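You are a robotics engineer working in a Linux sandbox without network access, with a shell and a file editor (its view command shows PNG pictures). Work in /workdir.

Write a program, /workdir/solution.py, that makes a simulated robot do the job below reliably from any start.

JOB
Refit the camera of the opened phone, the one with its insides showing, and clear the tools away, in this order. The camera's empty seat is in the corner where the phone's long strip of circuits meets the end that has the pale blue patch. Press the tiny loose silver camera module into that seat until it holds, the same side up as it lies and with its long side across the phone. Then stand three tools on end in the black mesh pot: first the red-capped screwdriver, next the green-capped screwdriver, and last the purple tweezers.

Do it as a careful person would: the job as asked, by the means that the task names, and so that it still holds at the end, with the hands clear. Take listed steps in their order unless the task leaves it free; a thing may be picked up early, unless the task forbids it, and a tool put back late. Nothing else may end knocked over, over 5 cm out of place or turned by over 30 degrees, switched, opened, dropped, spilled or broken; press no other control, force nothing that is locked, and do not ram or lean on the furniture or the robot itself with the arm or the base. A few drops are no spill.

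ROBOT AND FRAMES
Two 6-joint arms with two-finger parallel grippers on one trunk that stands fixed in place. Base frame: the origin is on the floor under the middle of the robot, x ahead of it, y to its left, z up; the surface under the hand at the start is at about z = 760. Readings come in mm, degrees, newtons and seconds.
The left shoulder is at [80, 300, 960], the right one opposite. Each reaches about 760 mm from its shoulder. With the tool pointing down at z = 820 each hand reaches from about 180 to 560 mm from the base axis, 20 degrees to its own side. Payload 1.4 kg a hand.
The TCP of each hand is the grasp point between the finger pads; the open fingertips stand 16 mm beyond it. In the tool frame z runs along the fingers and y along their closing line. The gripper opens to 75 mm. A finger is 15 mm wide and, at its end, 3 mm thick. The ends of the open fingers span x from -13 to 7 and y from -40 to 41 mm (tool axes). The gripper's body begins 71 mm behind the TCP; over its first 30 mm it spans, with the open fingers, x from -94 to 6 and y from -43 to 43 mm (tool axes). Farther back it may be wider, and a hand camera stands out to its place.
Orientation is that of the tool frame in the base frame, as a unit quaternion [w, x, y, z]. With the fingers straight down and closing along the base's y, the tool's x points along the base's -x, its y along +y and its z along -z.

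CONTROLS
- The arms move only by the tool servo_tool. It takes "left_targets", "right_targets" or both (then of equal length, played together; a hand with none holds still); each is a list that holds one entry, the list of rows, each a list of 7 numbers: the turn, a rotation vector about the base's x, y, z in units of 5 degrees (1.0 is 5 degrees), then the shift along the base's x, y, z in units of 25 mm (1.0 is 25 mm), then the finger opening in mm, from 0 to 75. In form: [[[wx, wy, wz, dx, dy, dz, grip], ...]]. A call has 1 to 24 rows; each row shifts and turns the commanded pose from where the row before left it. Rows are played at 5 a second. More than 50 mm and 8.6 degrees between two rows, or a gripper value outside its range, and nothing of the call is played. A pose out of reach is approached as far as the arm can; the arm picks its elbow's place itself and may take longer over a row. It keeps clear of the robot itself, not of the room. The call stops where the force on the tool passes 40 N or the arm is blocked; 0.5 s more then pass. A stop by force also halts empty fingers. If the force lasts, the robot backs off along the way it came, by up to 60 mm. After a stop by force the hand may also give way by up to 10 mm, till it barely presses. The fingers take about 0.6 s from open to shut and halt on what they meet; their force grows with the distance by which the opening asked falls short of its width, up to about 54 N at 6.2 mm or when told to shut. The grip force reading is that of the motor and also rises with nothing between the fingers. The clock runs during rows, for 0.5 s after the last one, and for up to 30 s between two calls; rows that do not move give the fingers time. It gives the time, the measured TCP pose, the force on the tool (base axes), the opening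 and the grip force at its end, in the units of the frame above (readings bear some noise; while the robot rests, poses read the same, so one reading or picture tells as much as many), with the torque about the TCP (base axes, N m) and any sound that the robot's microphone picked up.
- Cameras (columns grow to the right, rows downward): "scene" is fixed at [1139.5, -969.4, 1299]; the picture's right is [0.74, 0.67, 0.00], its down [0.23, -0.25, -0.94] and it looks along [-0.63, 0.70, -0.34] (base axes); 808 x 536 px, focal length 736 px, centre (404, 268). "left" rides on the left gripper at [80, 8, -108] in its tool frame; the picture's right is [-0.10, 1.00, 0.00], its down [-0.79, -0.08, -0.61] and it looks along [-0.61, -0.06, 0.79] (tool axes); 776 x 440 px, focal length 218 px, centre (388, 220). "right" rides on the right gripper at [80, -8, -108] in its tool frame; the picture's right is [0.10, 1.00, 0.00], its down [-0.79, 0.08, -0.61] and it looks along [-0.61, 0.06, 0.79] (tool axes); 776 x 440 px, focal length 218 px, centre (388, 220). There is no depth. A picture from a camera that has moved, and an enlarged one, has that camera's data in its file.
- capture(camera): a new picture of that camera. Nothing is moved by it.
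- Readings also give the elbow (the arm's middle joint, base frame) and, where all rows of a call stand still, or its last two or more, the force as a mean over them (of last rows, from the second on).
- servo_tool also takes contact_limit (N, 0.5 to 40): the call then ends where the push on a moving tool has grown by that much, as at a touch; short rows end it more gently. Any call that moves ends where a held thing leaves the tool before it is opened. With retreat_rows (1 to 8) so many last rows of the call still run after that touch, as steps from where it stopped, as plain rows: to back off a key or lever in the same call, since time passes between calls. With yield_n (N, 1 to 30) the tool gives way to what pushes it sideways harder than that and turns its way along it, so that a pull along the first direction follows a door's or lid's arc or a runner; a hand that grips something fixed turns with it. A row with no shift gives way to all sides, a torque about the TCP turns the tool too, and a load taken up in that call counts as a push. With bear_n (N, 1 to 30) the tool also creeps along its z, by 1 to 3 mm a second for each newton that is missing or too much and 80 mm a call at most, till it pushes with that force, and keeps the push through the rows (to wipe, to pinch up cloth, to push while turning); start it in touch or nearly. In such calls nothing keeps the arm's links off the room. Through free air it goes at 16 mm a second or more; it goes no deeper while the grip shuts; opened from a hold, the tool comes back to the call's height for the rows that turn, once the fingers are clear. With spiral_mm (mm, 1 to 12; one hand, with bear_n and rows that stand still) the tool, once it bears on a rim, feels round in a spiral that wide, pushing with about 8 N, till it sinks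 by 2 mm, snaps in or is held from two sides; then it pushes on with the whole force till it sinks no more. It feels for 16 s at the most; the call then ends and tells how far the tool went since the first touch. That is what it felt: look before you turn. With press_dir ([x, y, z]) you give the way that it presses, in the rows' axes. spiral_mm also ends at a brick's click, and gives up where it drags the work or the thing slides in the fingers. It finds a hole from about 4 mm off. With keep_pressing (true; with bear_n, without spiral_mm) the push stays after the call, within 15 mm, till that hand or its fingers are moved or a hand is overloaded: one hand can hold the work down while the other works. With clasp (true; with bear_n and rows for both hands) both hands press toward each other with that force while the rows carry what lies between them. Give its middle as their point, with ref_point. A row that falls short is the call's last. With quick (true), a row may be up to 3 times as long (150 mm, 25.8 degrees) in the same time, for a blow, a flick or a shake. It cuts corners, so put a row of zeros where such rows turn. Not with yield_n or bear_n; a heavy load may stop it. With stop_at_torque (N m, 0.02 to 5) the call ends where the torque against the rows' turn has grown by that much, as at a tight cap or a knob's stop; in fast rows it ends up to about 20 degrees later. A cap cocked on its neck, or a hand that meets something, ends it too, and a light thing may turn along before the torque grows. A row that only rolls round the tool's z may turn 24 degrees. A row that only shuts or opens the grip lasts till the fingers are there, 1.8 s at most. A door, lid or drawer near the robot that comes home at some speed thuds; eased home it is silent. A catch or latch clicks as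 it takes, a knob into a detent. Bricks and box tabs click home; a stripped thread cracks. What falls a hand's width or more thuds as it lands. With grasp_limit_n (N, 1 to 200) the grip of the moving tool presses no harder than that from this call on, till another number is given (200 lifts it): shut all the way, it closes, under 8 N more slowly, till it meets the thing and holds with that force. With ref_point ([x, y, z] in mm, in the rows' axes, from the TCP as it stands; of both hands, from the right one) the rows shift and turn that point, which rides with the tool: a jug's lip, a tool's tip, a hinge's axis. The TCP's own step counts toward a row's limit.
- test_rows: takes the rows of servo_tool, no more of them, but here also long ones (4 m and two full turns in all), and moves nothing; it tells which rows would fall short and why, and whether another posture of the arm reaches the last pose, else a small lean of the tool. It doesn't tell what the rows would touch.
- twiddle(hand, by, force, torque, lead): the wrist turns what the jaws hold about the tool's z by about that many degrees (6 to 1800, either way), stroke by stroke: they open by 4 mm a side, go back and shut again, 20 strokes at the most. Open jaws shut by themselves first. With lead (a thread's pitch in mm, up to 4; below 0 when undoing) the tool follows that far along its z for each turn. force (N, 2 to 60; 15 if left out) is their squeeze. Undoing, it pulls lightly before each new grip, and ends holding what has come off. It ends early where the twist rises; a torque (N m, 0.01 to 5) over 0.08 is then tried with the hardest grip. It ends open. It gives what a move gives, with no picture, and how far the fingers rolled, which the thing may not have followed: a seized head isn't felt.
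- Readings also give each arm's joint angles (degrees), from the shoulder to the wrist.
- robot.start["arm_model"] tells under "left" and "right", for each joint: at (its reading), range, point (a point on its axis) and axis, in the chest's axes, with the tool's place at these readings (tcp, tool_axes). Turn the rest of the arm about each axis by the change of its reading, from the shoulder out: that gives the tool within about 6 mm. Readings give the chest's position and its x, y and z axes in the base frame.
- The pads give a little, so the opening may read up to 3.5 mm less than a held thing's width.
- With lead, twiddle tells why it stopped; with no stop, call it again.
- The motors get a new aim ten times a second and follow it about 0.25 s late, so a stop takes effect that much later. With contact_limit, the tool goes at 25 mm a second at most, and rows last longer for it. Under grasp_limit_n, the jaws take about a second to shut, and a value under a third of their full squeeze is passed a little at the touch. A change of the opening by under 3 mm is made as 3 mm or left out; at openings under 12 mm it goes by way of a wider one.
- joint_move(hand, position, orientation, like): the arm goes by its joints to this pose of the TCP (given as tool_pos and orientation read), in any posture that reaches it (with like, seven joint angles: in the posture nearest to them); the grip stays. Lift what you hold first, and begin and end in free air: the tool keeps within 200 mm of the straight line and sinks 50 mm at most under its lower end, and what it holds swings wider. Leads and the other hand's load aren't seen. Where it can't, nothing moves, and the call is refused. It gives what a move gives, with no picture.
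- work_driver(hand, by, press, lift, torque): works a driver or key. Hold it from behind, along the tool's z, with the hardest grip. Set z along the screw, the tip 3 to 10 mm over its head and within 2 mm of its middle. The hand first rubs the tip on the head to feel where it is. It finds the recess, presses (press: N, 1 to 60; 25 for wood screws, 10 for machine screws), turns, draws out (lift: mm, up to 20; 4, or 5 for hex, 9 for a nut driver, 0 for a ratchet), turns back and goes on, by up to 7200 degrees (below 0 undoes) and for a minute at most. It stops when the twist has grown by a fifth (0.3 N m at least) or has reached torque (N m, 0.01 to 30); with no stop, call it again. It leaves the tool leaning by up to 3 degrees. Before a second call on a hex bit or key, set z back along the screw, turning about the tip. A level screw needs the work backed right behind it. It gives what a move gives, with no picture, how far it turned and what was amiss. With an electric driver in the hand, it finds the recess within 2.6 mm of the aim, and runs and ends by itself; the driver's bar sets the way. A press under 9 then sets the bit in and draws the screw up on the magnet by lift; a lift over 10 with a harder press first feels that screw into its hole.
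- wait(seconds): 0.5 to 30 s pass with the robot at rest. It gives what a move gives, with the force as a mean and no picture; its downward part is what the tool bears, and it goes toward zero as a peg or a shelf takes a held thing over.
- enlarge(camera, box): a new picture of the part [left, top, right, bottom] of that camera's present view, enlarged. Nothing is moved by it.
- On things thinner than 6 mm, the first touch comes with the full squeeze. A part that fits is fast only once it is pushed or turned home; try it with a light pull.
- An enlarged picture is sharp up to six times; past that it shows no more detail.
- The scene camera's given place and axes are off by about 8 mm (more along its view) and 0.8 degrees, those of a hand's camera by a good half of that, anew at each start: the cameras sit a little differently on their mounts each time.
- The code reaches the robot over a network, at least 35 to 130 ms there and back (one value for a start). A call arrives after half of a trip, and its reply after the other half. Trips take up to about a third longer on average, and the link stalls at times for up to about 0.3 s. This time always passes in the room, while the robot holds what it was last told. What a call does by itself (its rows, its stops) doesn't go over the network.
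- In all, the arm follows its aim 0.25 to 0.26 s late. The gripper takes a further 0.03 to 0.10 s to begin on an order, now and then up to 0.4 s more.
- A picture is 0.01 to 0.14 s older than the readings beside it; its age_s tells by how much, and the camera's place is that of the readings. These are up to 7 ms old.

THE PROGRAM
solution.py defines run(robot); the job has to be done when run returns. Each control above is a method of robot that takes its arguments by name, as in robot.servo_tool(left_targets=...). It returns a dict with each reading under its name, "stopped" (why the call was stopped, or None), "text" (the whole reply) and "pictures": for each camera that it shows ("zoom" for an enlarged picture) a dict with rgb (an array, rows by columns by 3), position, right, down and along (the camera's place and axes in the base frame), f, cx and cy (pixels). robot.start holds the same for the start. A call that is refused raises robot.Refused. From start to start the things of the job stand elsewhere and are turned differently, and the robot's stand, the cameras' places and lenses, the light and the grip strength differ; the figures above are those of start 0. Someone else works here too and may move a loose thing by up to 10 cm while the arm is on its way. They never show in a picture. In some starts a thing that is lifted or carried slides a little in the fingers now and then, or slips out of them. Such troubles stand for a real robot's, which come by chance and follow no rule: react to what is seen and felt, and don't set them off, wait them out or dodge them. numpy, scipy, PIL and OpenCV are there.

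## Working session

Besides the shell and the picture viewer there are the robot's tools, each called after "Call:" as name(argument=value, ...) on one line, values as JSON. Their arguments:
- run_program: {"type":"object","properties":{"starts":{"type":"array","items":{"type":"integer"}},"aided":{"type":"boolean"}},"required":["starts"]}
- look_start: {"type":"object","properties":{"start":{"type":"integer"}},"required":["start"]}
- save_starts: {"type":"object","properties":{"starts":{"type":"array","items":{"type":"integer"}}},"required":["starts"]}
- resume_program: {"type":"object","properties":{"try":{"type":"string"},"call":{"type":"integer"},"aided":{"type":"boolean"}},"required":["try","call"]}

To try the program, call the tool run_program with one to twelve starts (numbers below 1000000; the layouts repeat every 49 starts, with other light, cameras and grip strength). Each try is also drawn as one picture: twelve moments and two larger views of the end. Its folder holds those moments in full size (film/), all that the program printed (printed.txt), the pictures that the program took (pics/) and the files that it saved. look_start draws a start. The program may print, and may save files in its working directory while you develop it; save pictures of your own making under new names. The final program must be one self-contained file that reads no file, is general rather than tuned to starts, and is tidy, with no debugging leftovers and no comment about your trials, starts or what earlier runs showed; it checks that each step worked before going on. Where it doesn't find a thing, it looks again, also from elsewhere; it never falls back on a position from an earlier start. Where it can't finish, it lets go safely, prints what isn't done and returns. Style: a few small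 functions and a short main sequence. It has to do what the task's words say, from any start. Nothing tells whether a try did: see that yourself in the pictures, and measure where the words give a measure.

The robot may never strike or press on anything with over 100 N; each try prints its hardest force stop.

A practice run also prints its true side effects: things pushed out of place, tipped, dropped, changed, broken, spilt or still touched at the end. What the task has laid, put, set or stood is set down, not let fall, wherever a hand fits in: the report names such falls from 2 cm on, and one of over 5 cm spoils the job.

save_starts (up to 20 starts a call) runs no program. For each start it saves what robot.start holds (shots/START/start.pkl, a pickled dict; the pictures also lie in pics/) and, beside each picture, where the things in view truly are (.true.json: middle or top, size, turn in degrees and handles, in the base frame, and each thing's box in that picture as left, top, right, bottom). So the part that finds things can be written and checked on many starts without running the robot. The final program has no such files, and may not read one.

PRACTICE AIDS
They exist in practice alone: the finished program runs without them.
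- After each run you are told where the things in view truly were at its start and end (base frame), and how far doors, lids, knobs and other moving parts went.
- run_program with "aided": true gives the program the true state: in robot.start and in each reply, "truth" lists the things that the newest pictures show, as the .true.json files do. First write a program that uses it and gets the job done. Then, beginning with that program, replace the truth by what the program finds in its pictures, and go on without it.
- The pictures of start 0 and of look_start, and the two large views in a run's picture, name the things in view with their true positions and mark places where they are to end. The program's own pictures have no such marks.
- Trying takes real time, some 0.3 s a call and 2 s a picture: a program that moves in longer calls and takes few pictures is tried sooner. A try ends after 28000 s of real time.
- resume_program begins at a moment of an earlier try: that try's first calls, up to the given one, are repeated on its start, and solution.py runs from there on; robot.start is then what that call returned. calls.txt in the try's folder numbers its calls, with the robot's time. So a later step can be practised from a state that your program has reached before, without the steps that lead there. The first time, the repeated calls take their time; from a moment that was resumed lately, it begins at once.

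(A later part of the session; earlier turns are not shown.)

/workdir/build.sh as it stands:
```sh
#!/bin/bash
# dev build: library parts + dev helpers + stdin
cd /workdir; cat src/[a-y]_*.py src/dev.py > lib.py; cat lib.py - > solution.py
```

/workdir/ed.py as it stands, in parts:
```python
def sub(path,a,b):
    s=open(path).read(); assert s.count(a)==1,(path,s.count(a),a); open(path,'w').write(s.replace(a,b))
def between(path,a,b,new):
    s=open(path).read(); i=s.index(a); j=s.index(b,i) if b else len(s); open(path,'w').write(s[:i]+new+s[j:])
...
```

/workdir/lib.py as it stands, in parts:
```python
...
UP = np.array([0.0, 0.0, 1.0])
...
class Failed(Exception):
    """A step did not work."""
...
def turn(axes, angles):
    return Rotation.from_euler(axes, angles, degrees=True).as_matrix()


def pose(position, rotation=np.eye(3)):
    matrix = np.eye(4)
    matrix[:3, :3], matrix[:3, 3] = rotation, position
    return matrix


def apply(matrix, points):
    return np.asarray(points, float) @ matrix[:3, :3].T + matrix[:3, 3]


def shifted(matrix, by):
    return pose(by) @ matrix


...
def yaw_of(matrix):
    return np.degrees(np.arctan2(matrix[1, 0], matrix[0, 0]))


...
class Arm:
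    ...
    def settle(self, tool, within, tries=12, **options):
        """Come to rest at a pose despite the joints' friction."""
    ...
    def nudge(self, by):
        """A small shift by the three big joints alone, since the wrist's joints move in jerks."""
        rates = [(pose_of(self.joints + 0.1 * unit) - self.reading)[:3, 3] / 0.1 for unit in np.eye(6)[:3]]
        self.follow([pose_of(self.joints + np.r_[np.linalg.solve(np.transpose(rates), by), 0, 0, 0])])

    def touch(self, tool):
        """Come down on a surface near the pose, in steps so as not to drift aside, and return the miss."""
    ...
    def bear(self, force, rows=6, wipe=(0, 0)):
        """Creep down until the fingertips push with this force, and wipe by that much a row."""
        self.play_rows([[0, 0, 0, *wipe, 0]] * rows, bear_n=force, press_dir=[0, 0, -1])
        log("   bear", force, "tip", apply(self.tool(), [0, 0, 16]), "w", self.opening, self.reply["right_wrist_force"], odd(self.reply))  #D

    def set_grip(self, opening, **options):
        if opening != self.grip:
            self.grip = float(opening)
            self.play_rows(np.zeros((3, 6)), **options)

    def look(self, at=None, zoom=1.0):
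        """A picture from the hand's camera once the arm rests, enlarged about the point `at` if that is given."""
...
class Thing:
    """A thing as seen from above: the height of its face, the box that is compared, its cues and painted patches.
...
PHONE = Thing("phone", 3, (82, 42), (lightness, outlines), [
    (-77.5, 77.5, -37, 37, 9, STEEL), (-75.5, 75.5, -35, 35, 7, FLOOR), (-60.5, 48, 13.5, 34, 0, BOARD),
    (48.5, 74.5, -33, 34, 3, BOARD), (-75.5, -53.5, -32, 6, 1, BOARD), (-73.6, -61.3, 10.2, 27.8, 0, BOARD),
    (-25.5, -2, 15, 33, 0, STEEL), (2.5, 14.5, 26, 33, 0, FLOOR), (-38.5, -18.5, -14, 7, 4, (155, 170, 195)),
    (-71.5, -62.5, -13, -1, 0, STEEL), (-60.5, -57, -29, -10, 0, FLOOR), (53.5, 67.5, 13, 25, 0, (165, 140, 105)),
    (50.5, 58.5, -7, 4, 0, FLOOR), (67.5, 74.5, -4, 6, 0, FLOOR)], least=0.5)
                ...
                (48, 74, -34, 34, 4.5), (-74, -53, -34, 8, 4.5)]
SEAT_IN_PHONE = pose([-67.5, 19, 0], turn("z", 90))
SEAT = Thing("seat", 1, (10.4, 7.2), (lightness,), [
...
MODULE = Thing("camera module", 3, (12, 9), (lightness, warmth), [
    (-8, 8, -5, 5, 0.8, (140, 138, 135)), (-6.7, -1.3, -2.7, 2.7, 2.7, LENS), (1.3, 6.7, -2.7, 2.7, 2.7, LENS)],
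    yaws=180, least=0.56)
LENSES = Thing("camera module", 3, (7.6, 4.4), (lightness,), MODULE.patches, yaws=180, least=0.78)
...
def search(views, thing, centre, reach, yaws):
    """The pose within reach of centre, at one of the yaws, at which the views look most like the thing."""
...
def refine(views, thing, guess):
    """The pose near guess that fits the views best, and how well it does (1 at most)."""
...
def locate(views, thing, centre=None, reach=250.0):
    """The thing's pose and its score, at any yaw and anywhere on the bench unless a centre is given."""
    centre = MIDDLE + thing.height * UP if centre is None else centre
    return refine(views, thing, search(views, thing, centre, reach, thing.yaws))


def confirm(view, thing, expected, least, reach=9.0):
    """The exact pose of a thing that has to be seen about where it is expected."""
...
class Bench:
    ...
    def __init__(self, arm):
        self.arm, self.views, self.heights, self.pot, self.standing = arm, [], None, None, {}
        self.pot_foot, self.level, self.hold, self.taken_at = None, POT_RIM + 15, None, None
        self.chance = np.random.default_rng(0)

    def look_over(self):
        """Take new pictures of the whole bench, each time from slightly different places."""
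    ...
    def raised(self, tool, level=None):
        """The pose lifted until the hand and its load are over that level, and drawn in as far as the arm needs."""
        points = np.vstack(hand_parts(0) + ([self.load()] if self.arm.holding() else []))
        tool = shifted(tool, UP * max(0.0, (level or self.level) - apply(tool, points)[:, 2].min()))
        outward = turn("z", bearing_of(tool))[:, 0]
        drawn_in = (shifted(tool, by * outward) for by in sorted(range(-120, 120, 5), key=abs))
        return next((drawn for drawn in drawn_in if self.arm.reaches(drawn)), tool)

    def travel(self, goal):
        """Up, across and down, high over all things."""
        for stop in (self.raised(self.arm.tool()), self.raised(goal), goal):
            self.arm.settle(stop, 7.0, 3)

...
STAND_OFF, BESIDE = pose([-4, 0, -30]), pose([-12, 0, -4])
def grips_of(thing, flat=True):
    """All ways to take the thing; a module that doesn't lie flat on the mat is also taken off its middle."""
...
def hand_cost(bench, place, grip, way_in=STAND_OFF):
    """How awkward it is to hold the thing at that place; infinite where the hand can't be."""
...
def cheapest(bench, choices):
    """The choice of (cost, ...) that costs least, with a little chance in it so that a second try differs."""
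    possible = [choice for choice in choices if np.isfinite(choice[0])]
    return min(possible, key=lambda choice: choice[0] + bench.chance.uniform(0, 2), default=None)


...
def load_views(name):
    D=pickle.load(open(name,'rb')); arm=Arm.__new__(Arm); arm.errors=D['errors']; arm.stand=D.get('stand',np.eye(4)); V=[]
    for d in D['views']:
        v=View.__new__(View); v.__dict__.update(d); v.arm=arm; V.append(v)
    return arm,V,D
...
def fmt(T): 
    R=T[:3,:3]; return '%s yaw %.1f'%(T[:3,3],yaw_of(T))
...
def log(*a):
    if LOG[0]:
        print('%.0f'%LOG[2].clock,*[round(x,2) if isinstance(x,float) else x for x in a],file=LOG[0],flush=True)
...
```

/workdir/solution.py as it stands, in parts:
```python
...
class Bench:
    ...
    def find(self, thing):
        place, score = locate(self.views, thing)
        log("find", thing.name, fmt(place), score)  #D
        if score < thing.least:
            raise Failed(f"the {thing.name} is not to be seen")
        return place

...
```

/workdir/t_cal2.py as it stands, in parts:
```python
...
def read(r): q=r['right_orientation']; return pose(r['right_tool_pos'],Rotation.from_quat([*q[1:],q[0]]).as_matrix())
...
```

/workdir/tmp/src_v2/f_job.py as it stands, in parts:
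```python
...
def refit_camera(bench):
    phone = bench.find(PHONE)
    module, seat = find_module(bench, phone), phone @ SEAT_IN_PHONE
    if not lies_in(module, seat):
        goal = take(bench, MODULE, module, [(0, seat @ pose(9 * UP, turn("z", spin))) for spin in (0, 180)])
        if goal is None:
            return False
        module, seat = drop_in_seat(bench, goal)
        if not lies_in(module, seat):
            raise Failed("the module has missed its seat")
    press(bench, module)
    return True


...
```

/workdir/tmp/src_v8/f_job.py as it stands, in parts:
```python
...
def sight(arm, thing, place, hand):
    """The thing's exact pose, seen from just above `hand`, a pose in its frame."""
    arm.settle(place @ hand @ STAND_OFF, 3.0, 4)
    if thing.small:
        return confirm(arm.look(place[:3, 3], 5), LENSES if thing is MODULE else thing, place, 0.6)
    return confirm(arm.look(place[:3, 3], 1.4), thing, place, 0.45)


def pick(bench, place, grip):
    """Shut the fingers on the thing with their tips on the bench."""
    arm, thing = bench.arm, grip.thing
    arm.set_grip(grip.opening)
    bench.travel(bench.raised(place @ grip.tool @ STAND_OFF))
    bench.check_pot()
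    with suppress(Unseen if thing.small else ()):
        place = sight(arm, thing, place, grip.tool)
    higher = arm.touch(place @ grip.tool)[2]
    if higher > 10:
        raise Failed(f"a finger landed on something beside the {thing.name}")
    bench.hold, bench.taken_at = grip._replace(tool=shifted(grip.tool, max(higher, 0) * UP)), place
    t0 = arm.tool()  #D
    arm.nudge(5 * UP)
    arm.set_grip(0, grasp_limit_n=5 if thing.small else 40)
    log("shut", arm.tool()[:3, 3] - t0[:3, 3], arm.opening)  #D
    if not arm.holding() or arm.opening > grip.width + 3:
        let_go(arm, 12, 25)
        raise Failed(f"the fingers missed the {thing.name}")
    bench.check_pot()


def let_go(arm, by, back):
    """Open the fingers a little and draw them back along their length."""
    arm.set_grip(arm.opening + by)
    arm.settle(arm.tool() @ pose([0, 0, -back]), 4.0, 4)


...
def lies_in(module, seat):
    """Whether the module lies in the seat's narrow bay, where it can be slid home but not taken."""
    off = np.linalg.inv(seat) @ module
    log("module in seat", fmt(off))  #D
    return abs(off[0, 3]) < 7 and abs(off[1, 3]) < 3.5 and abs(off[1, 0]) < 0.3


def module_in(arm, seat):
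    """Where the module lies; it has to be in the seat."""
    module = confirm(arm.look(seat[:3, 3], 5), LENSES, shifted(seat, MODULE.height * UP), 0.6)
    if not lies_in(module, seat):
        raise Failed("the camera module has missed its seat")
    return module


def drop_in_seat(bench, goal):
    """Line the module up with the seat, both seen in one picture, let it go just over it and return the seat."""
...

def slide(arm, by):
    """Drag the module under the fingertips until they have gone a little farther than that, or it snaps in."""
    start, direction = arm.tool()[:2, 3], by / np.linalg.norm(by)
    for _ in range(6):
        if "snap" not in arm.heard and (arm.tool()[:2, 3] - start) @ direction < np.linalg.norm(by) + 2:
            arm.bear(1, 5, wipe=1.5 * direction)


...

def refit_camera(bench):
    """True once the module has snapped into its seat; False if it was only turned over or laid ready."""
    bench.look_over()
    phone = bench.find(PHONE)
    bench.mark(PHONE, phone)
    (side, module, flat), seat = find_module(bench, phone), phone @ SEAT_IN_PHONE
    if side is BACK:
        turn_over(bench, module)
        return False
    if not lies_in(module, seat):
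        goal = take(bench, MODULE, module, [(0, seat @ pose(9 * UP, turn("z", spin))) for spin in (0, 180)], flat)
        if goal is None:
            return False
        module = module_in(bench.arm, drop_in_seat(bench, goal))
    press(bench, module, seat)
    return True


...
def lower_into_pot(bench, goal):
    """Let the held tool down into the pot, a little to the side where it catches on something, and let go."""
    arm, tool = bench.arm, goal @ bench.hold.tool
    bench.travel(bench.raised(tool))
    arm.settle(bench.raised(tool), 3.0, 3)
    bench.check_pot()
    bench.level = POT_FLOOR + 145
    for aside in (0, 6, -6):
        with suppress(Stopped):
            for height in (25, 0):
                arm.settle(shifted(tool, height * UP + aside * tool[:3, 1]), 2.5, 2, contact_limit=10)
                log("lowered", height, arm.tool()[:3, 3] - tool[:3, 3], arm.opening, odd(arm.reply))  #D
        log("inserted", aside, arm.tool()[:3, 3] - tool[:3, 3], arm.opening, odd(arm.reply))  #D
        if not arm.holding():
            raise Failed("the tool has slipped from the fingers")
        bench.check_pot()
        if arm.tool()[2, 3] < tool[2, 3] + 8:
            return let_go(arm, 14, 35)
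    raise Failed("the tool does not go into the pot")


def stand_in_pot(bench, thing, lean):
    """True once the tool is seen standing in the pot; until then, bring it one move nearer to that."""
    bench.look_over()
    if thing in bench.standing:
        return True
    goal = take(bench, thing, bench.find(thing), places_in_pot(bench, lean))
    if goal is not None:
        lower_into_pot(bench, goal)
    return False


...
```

View /workdir/tmp/a.png

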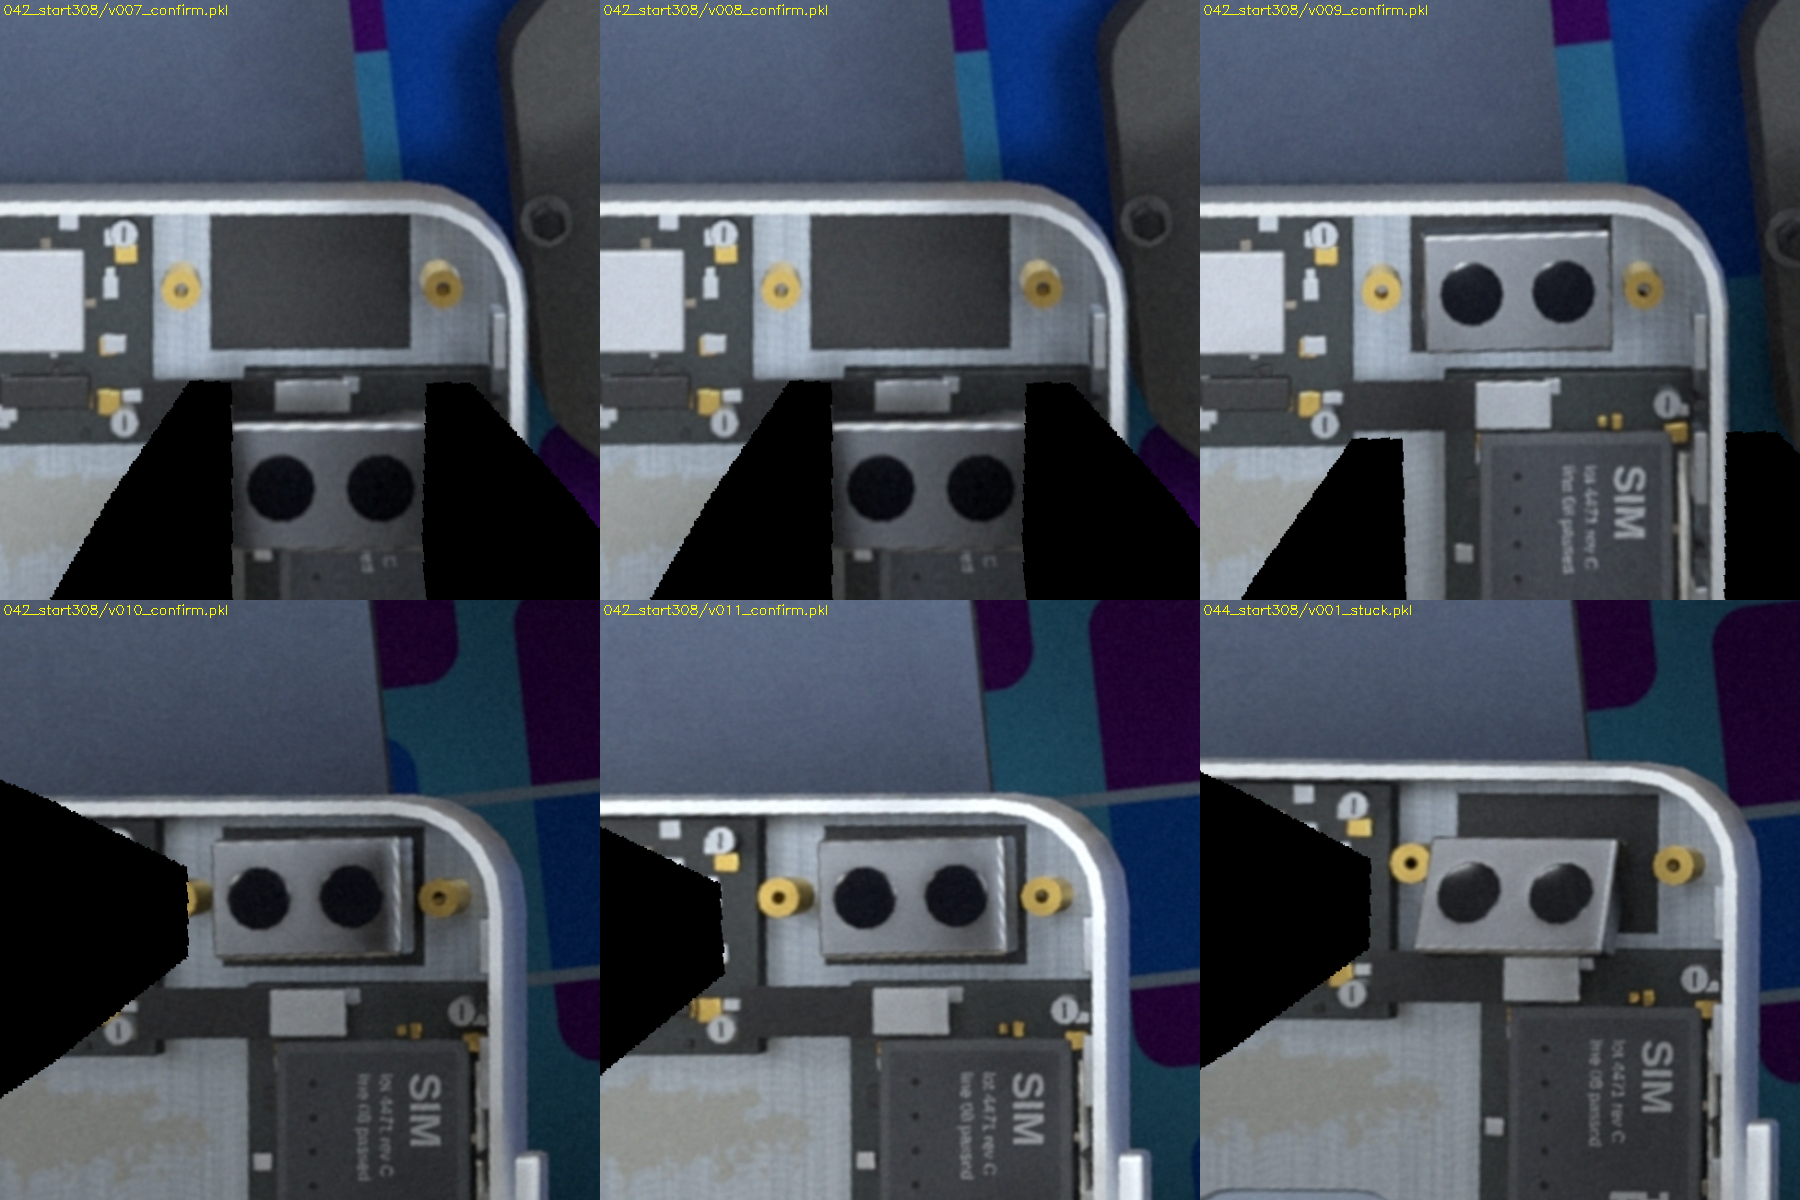

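```bash
cd /workdir && cat > t_seat2.py <<'EOF'
import glob,re,sys
from lib import *
from multiprocessing import Pool
def nums(l): 
    p=[float(x) for x in re.search(r'\[(.*?)\]',l).group(1).split()]; return pose(p,turn('z',float(re.search(r'yaw (\S+)',l).group(1))))
def shift(P,cx,cy): return [(a-cx,b-cx,c-cy,d-cy,r,k) for a,b,c,d,r,k in P]
CANDS={'phone':(PHONE,(0,0)),
 'c1':(Thing('c',3,(22,26),(lightness,),shift(PHONE.patches,-56,11)),(-56,11)),
 'c2':(Thing('c',4,(22,26),(lightness,),shift(PHONE.patches,-56,11)),(-56,11)),
 'c3':(Thing('c',4,(14,20),(lightness,),shift(PHONE.patches,-63,16)),(-63,16)),
}
def job(run):
    L=open(run+'/log.txt').read().split('\n'); out=[]; phone=None; snap=False
    for i,l in enumerate(L):
        if 'find phone' in l: phone=nums(l)
        if 'snap' in l and 'not snapped' not in l: snap=True
        if snap and 'confirm camera module' in l and phone is not None:
            n=int(L[i+1].split()[2]); arm,V,D=load_views(run+'/v%03d_confirm.pkl'%n)
            seat=phone@SEAT_IN_PHONE
            m,s=locate(V,LENSES,seat[:3,3]+[0,0,1],9)
            r={'over':apply(np.linalg.inv(seat),m[:3,3])[:2]}
            for k,(T,c) in CANDS.items():
                g=phone@pose([*c,T.height-3])
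                p,sc=refine(V,T,search(V,T,g[:3,3],8,[yaw_of(g)]))
                r[k]=apply(np.linalg.inv(p@pose([-c[0],-c[1],0])@SEAT_IN_PHONE),m[:3,3])[:2]
            return run,s,r
if __name__=='__main__':
    runs=[r for r in sorted(glob.glob('runs/0[234]*')) if glob.glob(r+'/log.txt')]
    R=[r for r in Pool(2).map(job,runs) if r and r[1]>0.85]
    print(len(R))
    for k in R[0][2]:
        a=np.array([r[2][k] for r in R]); print(k,'mean',a.mean(0),'sd',a.std(0),'max',np.abs(a-a.mean(0)).max(0))
EOF
./build.sh </dev/null; time OMP_NUM_THREADS=1 timeout 560 python t_seat2.py
```

```text
70
over mean [0.2  1.24] sd [1.02 0.92] max [3.14 2.62]
phone mean [-5.82  2.59] sd [10.2   4.07] max [18.8   8.15]
c1 mean [0.75 1.75] sd [0.64 1.66] max [2.26 3.35]
c2 mean [0.81 1.67] sd [0.79 1.54] max [1.72 3.25]
c3 mean [0.59 0.72] sd [1.05 0.75] max [1.85 3.65]
real	0m29.555s
user	0m52.361s
sys	0m2.527s
```

```bash
cd /workdir && cat ed.py && python - <<'EOF'
from ed import *
sub(D,'SEAT_IN_PHONE = pose([-67.5, 19, 0]','SEAT_IN_PHONE = pose([-68.5, 19, 0]')
sub(E,'''        self.chance = np.random.default_rng(0)
''','''        self.chance, self.potted = np.random.default_rng(0), None
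''')
sub(F,'''    return abs(off[0, 3]) < 7 and abs(off[1, 3]) < 3.5 and abs(off[1, 0]) < 0.3''',
'''    return -5.5 < off[0, 3] < 7.5 and -4.5 < off[1, 3] < 3 and abs(off[1, 0]) < 0.3''')
between(F,'def slide(arm, by):','def refit_camera(bench):','''def hand_across(bench, place, opening):
    """The hand, in the frame of a place in the bay, with its tips on that place and closing along the phone."""
    choice = cheapest(bench, [(hand_cost(bench, place, grip._replace(opening=opening)) + abs(grip.pitch), grip)
                              for grip in grips_of(MODULE) if grip.width == 10])
    if not choice:
        raise Failed("the hand has no room at the camera's seat")
    bench.arm.set_grip(opening)
    return shifted(choice[1].tool, MODULE.height * UP)


def push_off_ledge(bench, module, seat):
    """Push a module that may rest on the circuit board's edge into the bay, with one finger outside the end wall."""
    along, across, _ = apply(np.linalg.inv(seat), module[:3, 3])
    if across < -1:
        place = seat @ pose([along, 3, 1.5])
        tool = place @ hand_across(bench, place, 30)
        bench.travel(tool @ STAND_OFF)
        bench.arm.touch(tool)
        bench.arm.nudge(5 * UP)
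        bench.arm.set_grip(15)
        log("nipped", bench.arm.opening, (bench.arm.tool() - tool)[:3, 3])  #D
        let_go(bench.arm, 10, 25)


def slide(arm, by):
    """Drag the module under the fingertips until they have gone a little farther than that, or it snaps in."""
    start, direction = arm.tool()[:2, 3], by / np.linalg.norm(by)
    for _ in range(6):
        if "snap" not in arm.heard and (arm.tool()[:2, 3] - start) @ direction < np.linalg.norm(by) + 2:
            arm.bear(1, 5, wipe=1.5 * direction)


def press(bench, module, seat):
    """Press the module home with the shut fingertips."""
    arm, hand = bench.arm, hand_across(bench, module, 0)
    log("press", fmt(module @ hand))  #D
    bench.travel(module @ hand @ STAND_OFF)
    module = sight(arm, MODULE, module, hand)
    if np.linalg.norm(arm.touch(module @ hand)[:2]) > 3.5:
        raise Failed("the fingertips came down beside the camera module")
    for force in (10, 18, 30):
        arm.bear(force, 10)
        if "snap" in arm.heard and force > 10:
            break
    arm.bear(1, 12)
    snapped = "snap" in arm.heard
    slide(arm, (seat - module)[:2, 3])
    arm.settle(module @ hand @ STAND_OFF, 4.0, 5)
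    if not snapped:
        raise Failed("the camera module has not snapped in")
    confirm(arm.look(module[:3, 3], 5), LENSES, module, 0.6)


''')
sub(F,'''        module = module_in(bench.arm, drop_in_seat(bench, goal))
''','''        seat = drop_in_seat(bench, goal)
        module = module_in(bench.arm, seat)
    elif "snap" not in bench.arm.heard:
        push_off_ledge(bench, module, seat)
''')
sub(F,'''    arm, tool = bench.arm, goal @ bench.hold.tool
    bench.travel(bench.raised(tool))
''','''    arm, tool, bench.potted = bench.arm, goal @ bench.hold.tool, bench.hold.thing
    bench.travel(bench.raised(tool))
''')
sub(F,'''    """True once the tool is seen standing in the pot; until then, bring it one move nearer to that."""
    bench.look_over()
    if thing in bench.standing:
        return True
''','''    """True once the tool was brought to the pot and is seen standing in it; until then, make one move toward that."""
    bench.look_over()
    if thing is bench.potted and thing in bench.standing:
        return True
''')
sub(F,'''    bench.hold, bench.taken_at = grip._replace(tool=shifted(grip.tool, max(higher, 0) * UP)), place
''','''    bench.hold = grip._replace(tool=shifted(grip.tool, max(higher, 0) * UP))
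    bench.taken_at, bench.potted = place, None
''')
EOF
sed -n '/^def slide/,/^# --.*the tools/p' src/f_job.py; sed 's/RUN/042_start308/; s/STOP/[354,-205,775]/' tmp/res.txt | ./build.sh
```

```text
def sub(path,a,b):
    s=open(path).read(); assert s.count(a)==1,(path,s.count(a),a); open(path,'w').write(s.replace(a,b))
def between(path,a,b,new):
    s=open(path).read(); i=s.index(a); j=s.index(b,i) if b else len(s); open(path,'w').write(s[:i]+new+s[j:])
A,B,C,D,E,F='src/a_geometry.py','src/b_arm.py','src/c_calibrate.py','src/d_find.py','src/e_bench.py','src/f_job.py'
def slide(arm, by):
    """Drag the module under the fingertips until they have gone a little farther than that, or it snaps in."""
    start, direction = arm.tool()[:2, 3], by / np.linalg.norm(by)
    for _ in range(6):
        if "snap" not in arm.heard and (arm.tool()[:2, 3] - start) @ direction < np.linalg.norm(by) + 2:
            arm.bear(1, 5, wipe=1.5 * direction)


def press(bench, module, seat):
    """Press the module home with the shut fingertips."""
    arm, hand = bench.arm, hand_across(bench, module, 0)
    log("press", fmt(module @ hand))  #D
    bench.travel(module @ hand @ STAND_OFF)
    module = sight(arm, MODULE, module, hand)
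    if np.linalg.norm(arm.touch(module @ hand)[:2]) > 3.5:
        raise Failed("the fingertips came down beside the camera module")
    for force in (10, 18, 30):
        arm.bear(force, 10)
        if "snap" in arm.heard and force > 10:
            break
    arm.bear(1, 12)
    snapped = "snap" in arm.heard
    slide(arm, (seat - module)[:2, 3])
    arm.settle(module @ hand @ STAND_OFF, 4.0, 5)
    if not snapped:
        raise Failed("the camera module has not snapped in")
    confirm(arm.look(module[:3, 3], 5), LENSES, module, 0.6)


def refit_camera(bench):
    """True once the module has snapped into its seat; False if it was only turned over or laid ready."""
    bench.look_over()
    phone = bench.find(PHONE)
    bench.mark(PHONE, phone)
    (side, module, flat), seat = find_module(bench, phone), phone @ SEAT_IN_PHONE
    if side is BACK:
        turn_over(bench, module)
        return False
    if not lies_in(module, seat):
        goal = take(bench, MODULE, module, [(0, seat @ pose(9 * UP, turn("z", spin))) for spin in (0, 180)], flat)
        if goal is None:
            return False
        seat = drop_in_seat(bench, goal)
        module = module_in(bench.arm, seat)
    elif "snap" not in bench.arm.heard:
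        push_off_ledge(bench, module, seat)
    press(bench, module, seat)
    return True


# ---------------------------------------------------------------- the tools
```

```bash
cd /workdir && python - <<'EOF'
from ed import *
sub(F,'''    bench.hold = grip._replace(tool=shifted(grip.tool, max(higher, 0) * UP))
    bench.taken_at, bench.potted = place, None
''','''    bench.hold, bench.taken_at = grip._replace(tool=shifted(grip.tool, max(higher, 0) * UP)), place
''')
EOF
sed 's/RUN/042_start308/; s/STOP/[354,-205,775]/' tmp/res.txt | ./build.sh
```

```text
(no output)
```

Call:
resume_program(try="041_start308", call=150, aided=true)

```text
start 308: the program ran to its end; ended at 306 s after 60 calls; force stops 0; side effects: none; picture: runs/045_start308/film.png
truly, at the start (base frame, mm): opened phone middle [379.0, -145.0, 763.0], turned 84.0 degrees; red-capped screwdriver middle [478.0, -267.0, 766.0], turned 87.0 degrees; pen pot middle [627.0, -181.0, 809.0], turned 10.0 degrees; green-capped screwdriver middle [482.0, -310.0, 766.0], turned 87.0 degrees; purple tweezers middle [603.0, -313.0, 766.0], turned 39.0 degrees; steel pry card middle [463.0, -310.0, 760.0], turned -138.0 degrees; heating plate switch middle [463.0, -418.0, 780.0], turned to -11.0 degrees (shut -11.0, open 11.0); opened phone side key middle [337.0, -181.0, 764.0], slid to -0.0 (shut 0.0, open 1.0); green swivel cap middle [543.0, -302.0, 770.0], turned to -2.9 degrees (shut 0.0, open 360.0); red swivel cap middle [539.0, -259.0, 770.0], turned to -2.9 degrees (shut 0.0, open 360.0); steel tweezers leg middle [548.0, -329.0, 763.0], turned to -0.0 degrees (shut 0.0, open 1.0); steel tweezers middle [543.0, -325.0, 763.0], turned -154.0 degrees; camera module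 middle [540.0, -170.0, 761.0], turned -82.0 degrees; purple tweezers leg middle [599.0, -313.0, 766.0], turned to -0.0 degrees (shut 0.0, open 1.0); tape roll middle [616.0, -370.0, 770.0], turned -160.0 degrees; heating plate dial middle [464.0, -541.0, 788.0], turned to 0.0 degrees (shut 0.0, open 240.0)
truly, at the end (base frame, mm): opened phone middle [377.0, -148.0, 763.0], turned 84.0 degrees; red-capped screwdriver middle [478.0, -267.0, 766.0], turned 87.0 degrees; pen pot middle [627.0, -181.0, 809.0], turned 10.0 degrees; green-capped screwdriver middle [482.0, -310.0, 766.0], turned 87.0 degrees; purple tweezers middle [603.0, -313.0, 766.0], turned 39.0 degrees; steel pry card middle [463.0, -310.0, 760.0], turned -138.0 degrees; camera module middle [351.0, -214.0, 763.0], turned -96.0 degrees; heating plate switch middle [463.0, -418.0, 780.0], turned to -11.0 degrees (shut -11.0, open 11.0); opened phone side key middle [335.0, -183.0, 764.0], slid to -0.0 (shut 0.0, open 1.0); green swivel cap middle [543.0, -302.0, 770.0], turned to -2.9 degrees (shut 0.0, open 360.0); red swivel cap middle [539.0, -259.0, 770.0], turned to -2.9 degrees (shut 0.0, open 360.0); steel tweezers leg middle [548.0, -329.0, 763.0], turned to -0.0 degrees (shut 0.0, open 1.0); steel tweezers middle [543.0, -325.0, 763.0], turned -154.0 degrees; white phone middle [506.0, 79.0, 765.0], turned -85.0 degrees; yellowed phone case middle [506.0, 79.0, 765.0], turned -85.0 degrees; purple tweezers leg middle [599.0, -313.0, 766.0], turned to -0.0 degrees (shut 0.0, open 1.0)
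truly, parts that move: heating plate switch turns from -11 (shut) to 11 (open) degrees: -11 at the start, -11 to -11 on the way, -11 at the end; opened phone side key slides from 0 (shut) to 1 (open) mm: -0 at the start, -0 to -0 on the way, -0 at the end; green swivel cap turns from 0 (shut) to 360 (open) degrees: -2.9 at the start, -2.9 to -2.9 on the way, -2.9 at the end; red swivel cap turns from 0 (shut) to 360 (open) degrees: -2.9 at the start, -2.9 to -2.9 on the way, -2.9 at the end; steel tweezers leg turns from 0 (shut) to 1 (open) degrees: -0 at the start, -0 to -0 on the way, -0 at the end; purple tweezers leg turns from 0 (shut) to 1 (open) degrees: -0 at the start, -0 to -0 on the way, -0 at the end; heating plate dial turns from 0 (shut) to 240 (open) degrees: 0 at the start, 0 to 0 on the way, 0 at the end
True
```

```bash
cd /workdir && cut -c1-190 runs/045_start308/log.txt | grep -v "settle\|dump\|in pot" | head -70
```

```text
248 find pot [ 622.69 -185.04  766.  ] yaw 0.4 0.91
248 foot seen 1.0
248 find phone [ 373.73 -151.25  763.  ] yaw 82.6 0.66
248 find module [ 502.4  -347.36  763.  ] yaw 16.7 0.45
255    TRUE opened phone [377.0, -148.0, 763.0] 83.0 0 [760.0, 767.0]
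255    TRUE camera module [353.0, -211.0, 764.0] -97.0 17 [761.0, 767.0]
255 seek module False [ 348.41 -214.11  765.  ] yaw 173.2 0.72 1.5
255 seek module True [ 307.   -236.19  765.  ] yaw 89.6 0.61 0.0
259    TRUE opened phone [377.0, -148.0, 763.0] 83.0 0 [760.0, 767.0]
259    TRUE camera module [353.0, -211.0, 764.0] -97.0 17 [761.0, 767.0]
259 seek module False [ 349.09 -213.65  765.  ] yaw 172.9 0.83 1.5
259 module in seat [-2.74 -3.52  1.5 ] yaw 0.7
266    step [-0.46 -1.34  7.85] [-0.5, 0.0, 1.2]
267    step [-1.77 -0.09  5.37] [-2.1, -1.0, 1.0]
268    step [-0.18  0.62  1.78] [-3.2, -1.2, 0.4]
270    bear 3 tip [ 348.73 -219.5   763.7 ] w 30.0 [-4.8, -0.5, 4.6] []
270 touch [ 0.56  0.67 -0.8 ]
272 nipped 15.1 [ 1.29  2.34 -0.74]
278 press [ 349.24 -213.59  780.5 ] yaw 173.3
284    TRUE opened phone [377.0, -148.0, 763.0] 84.0 0 [760.0, 767.0]
284    TRUE camera module [351.0, -213.0, 764.0] -96.0 0 [762.0, 765.0]
284 confirm camera module [2.31 1.93 0.  ] yaw -0.4 0.96
285    step [-0.73 -0.17  9.05] [-2.8, -0.7, 2.0]
286    step [-2.85 -0.7   5.42] [-2.8, 0.0, 0.8]
287    step [-1.14 -0.26  2.91] [-2.6, 0.0, 1.6]
287    step [0.93 0.63 0.76] [0.6, -0.7, 0.1]
289    bear 3 tip [ 347.12 -214.76  763.6 ] w 0.0 [-2.6, -1.7, 3.9] ['heard: snap']
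289 touch [ 0.78  0.59 -0.91]
292    bear 10 tip [ 347.37 -214.68  762.7 ] w 0.0 [-4.5, -1.6, 11.8] []
294    bear 18 tip [ 347.49 -214.67  761.99] w 0.0 [-4.0, -1.3, 19.1] []
297    bear 1 tip [ 347.15 -214.74  763.38] w 0.0 [0.9, 0.0, 6.6] []
301    still moving [ 0.02 -0.04 -0.19  0.23 -0.    0.02]
302    TRUE opened phone [377.0, -148.0, 763.0] 84.0 0 [760.0, 767.0]
302    TRUE camera module [351.0, -214.0, 763.0] -96.0 0 [761.0, 764.0]
302 confirm camera module [0.08 0.27 0.  ] yaw 0.9 0.96
```

```bash
cd /workdir && python - <<'EOF'
s=open('tmp/sab2.txt').read()
s=s.replace("    off=pose([RNG.choice([-1,1])*RNG.uniform(4,6),RNG.uniform(-1.5,1.5),0],turn('z',RNG.uniform(-6,6))); log('OFFSET',fmt(off))\n",
"    k=np.sign(seat[:3,0]@(bench.find(PHONE)@SEAT_IN_PHONE)[:3,0]); off=pose([k*RNG.uniform(-5,5),-k*RNG.uniform(2.8,4.5),0.5],turn('z',RNG.uniform(-10,10))); log('OFFSET',k,fmt(off))\n")
open('tmp/sab4.txt','w').write(s)
EOF
./build.sh < tmp/sab4.txt; tail -18 solution.py | head -12
```

```text
RNG=np.random.default_rng(5)
def drop_in_seat(bench, goal):
    arm, over_seat = bench.arm, UP * (goal[2, 3] - TABLE - SEAT.height)
    beside = bench.raised(goal @ bench.hold.tool @ BESIDE, TABLE + 15)
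    bench.carry(beside)
    arm.settle(beside, 2.5, 4)
    view = arm.look(goal[:3, 3], 4)
    seat = confirm(view, SEAT, shifted(goal, -over_seat), 0.6, 6.0)
    module = confirm(view, LENSES, arm.tool() @ np.linalg.inv(bench.hold.tool), 0.6)
    k=np.sign(seat[:3,0]@(bench.find(PHONE)@SEAT_IN_PHONE)[:3,0]); off=pose([k*RNG.uniform(-5,5),-k*RNG.uniform(2.8,4.5),0.5],turn('z',RNG.uniform(-10,10))); log('OFFSET',k,fmt(off))
    tool = shifted(seat@off, over_seat) @ np.linalg.inv(module) @ arm.tool()
    arm.settle(shifted(tool, 6 * UP), 1.5, 4)
```

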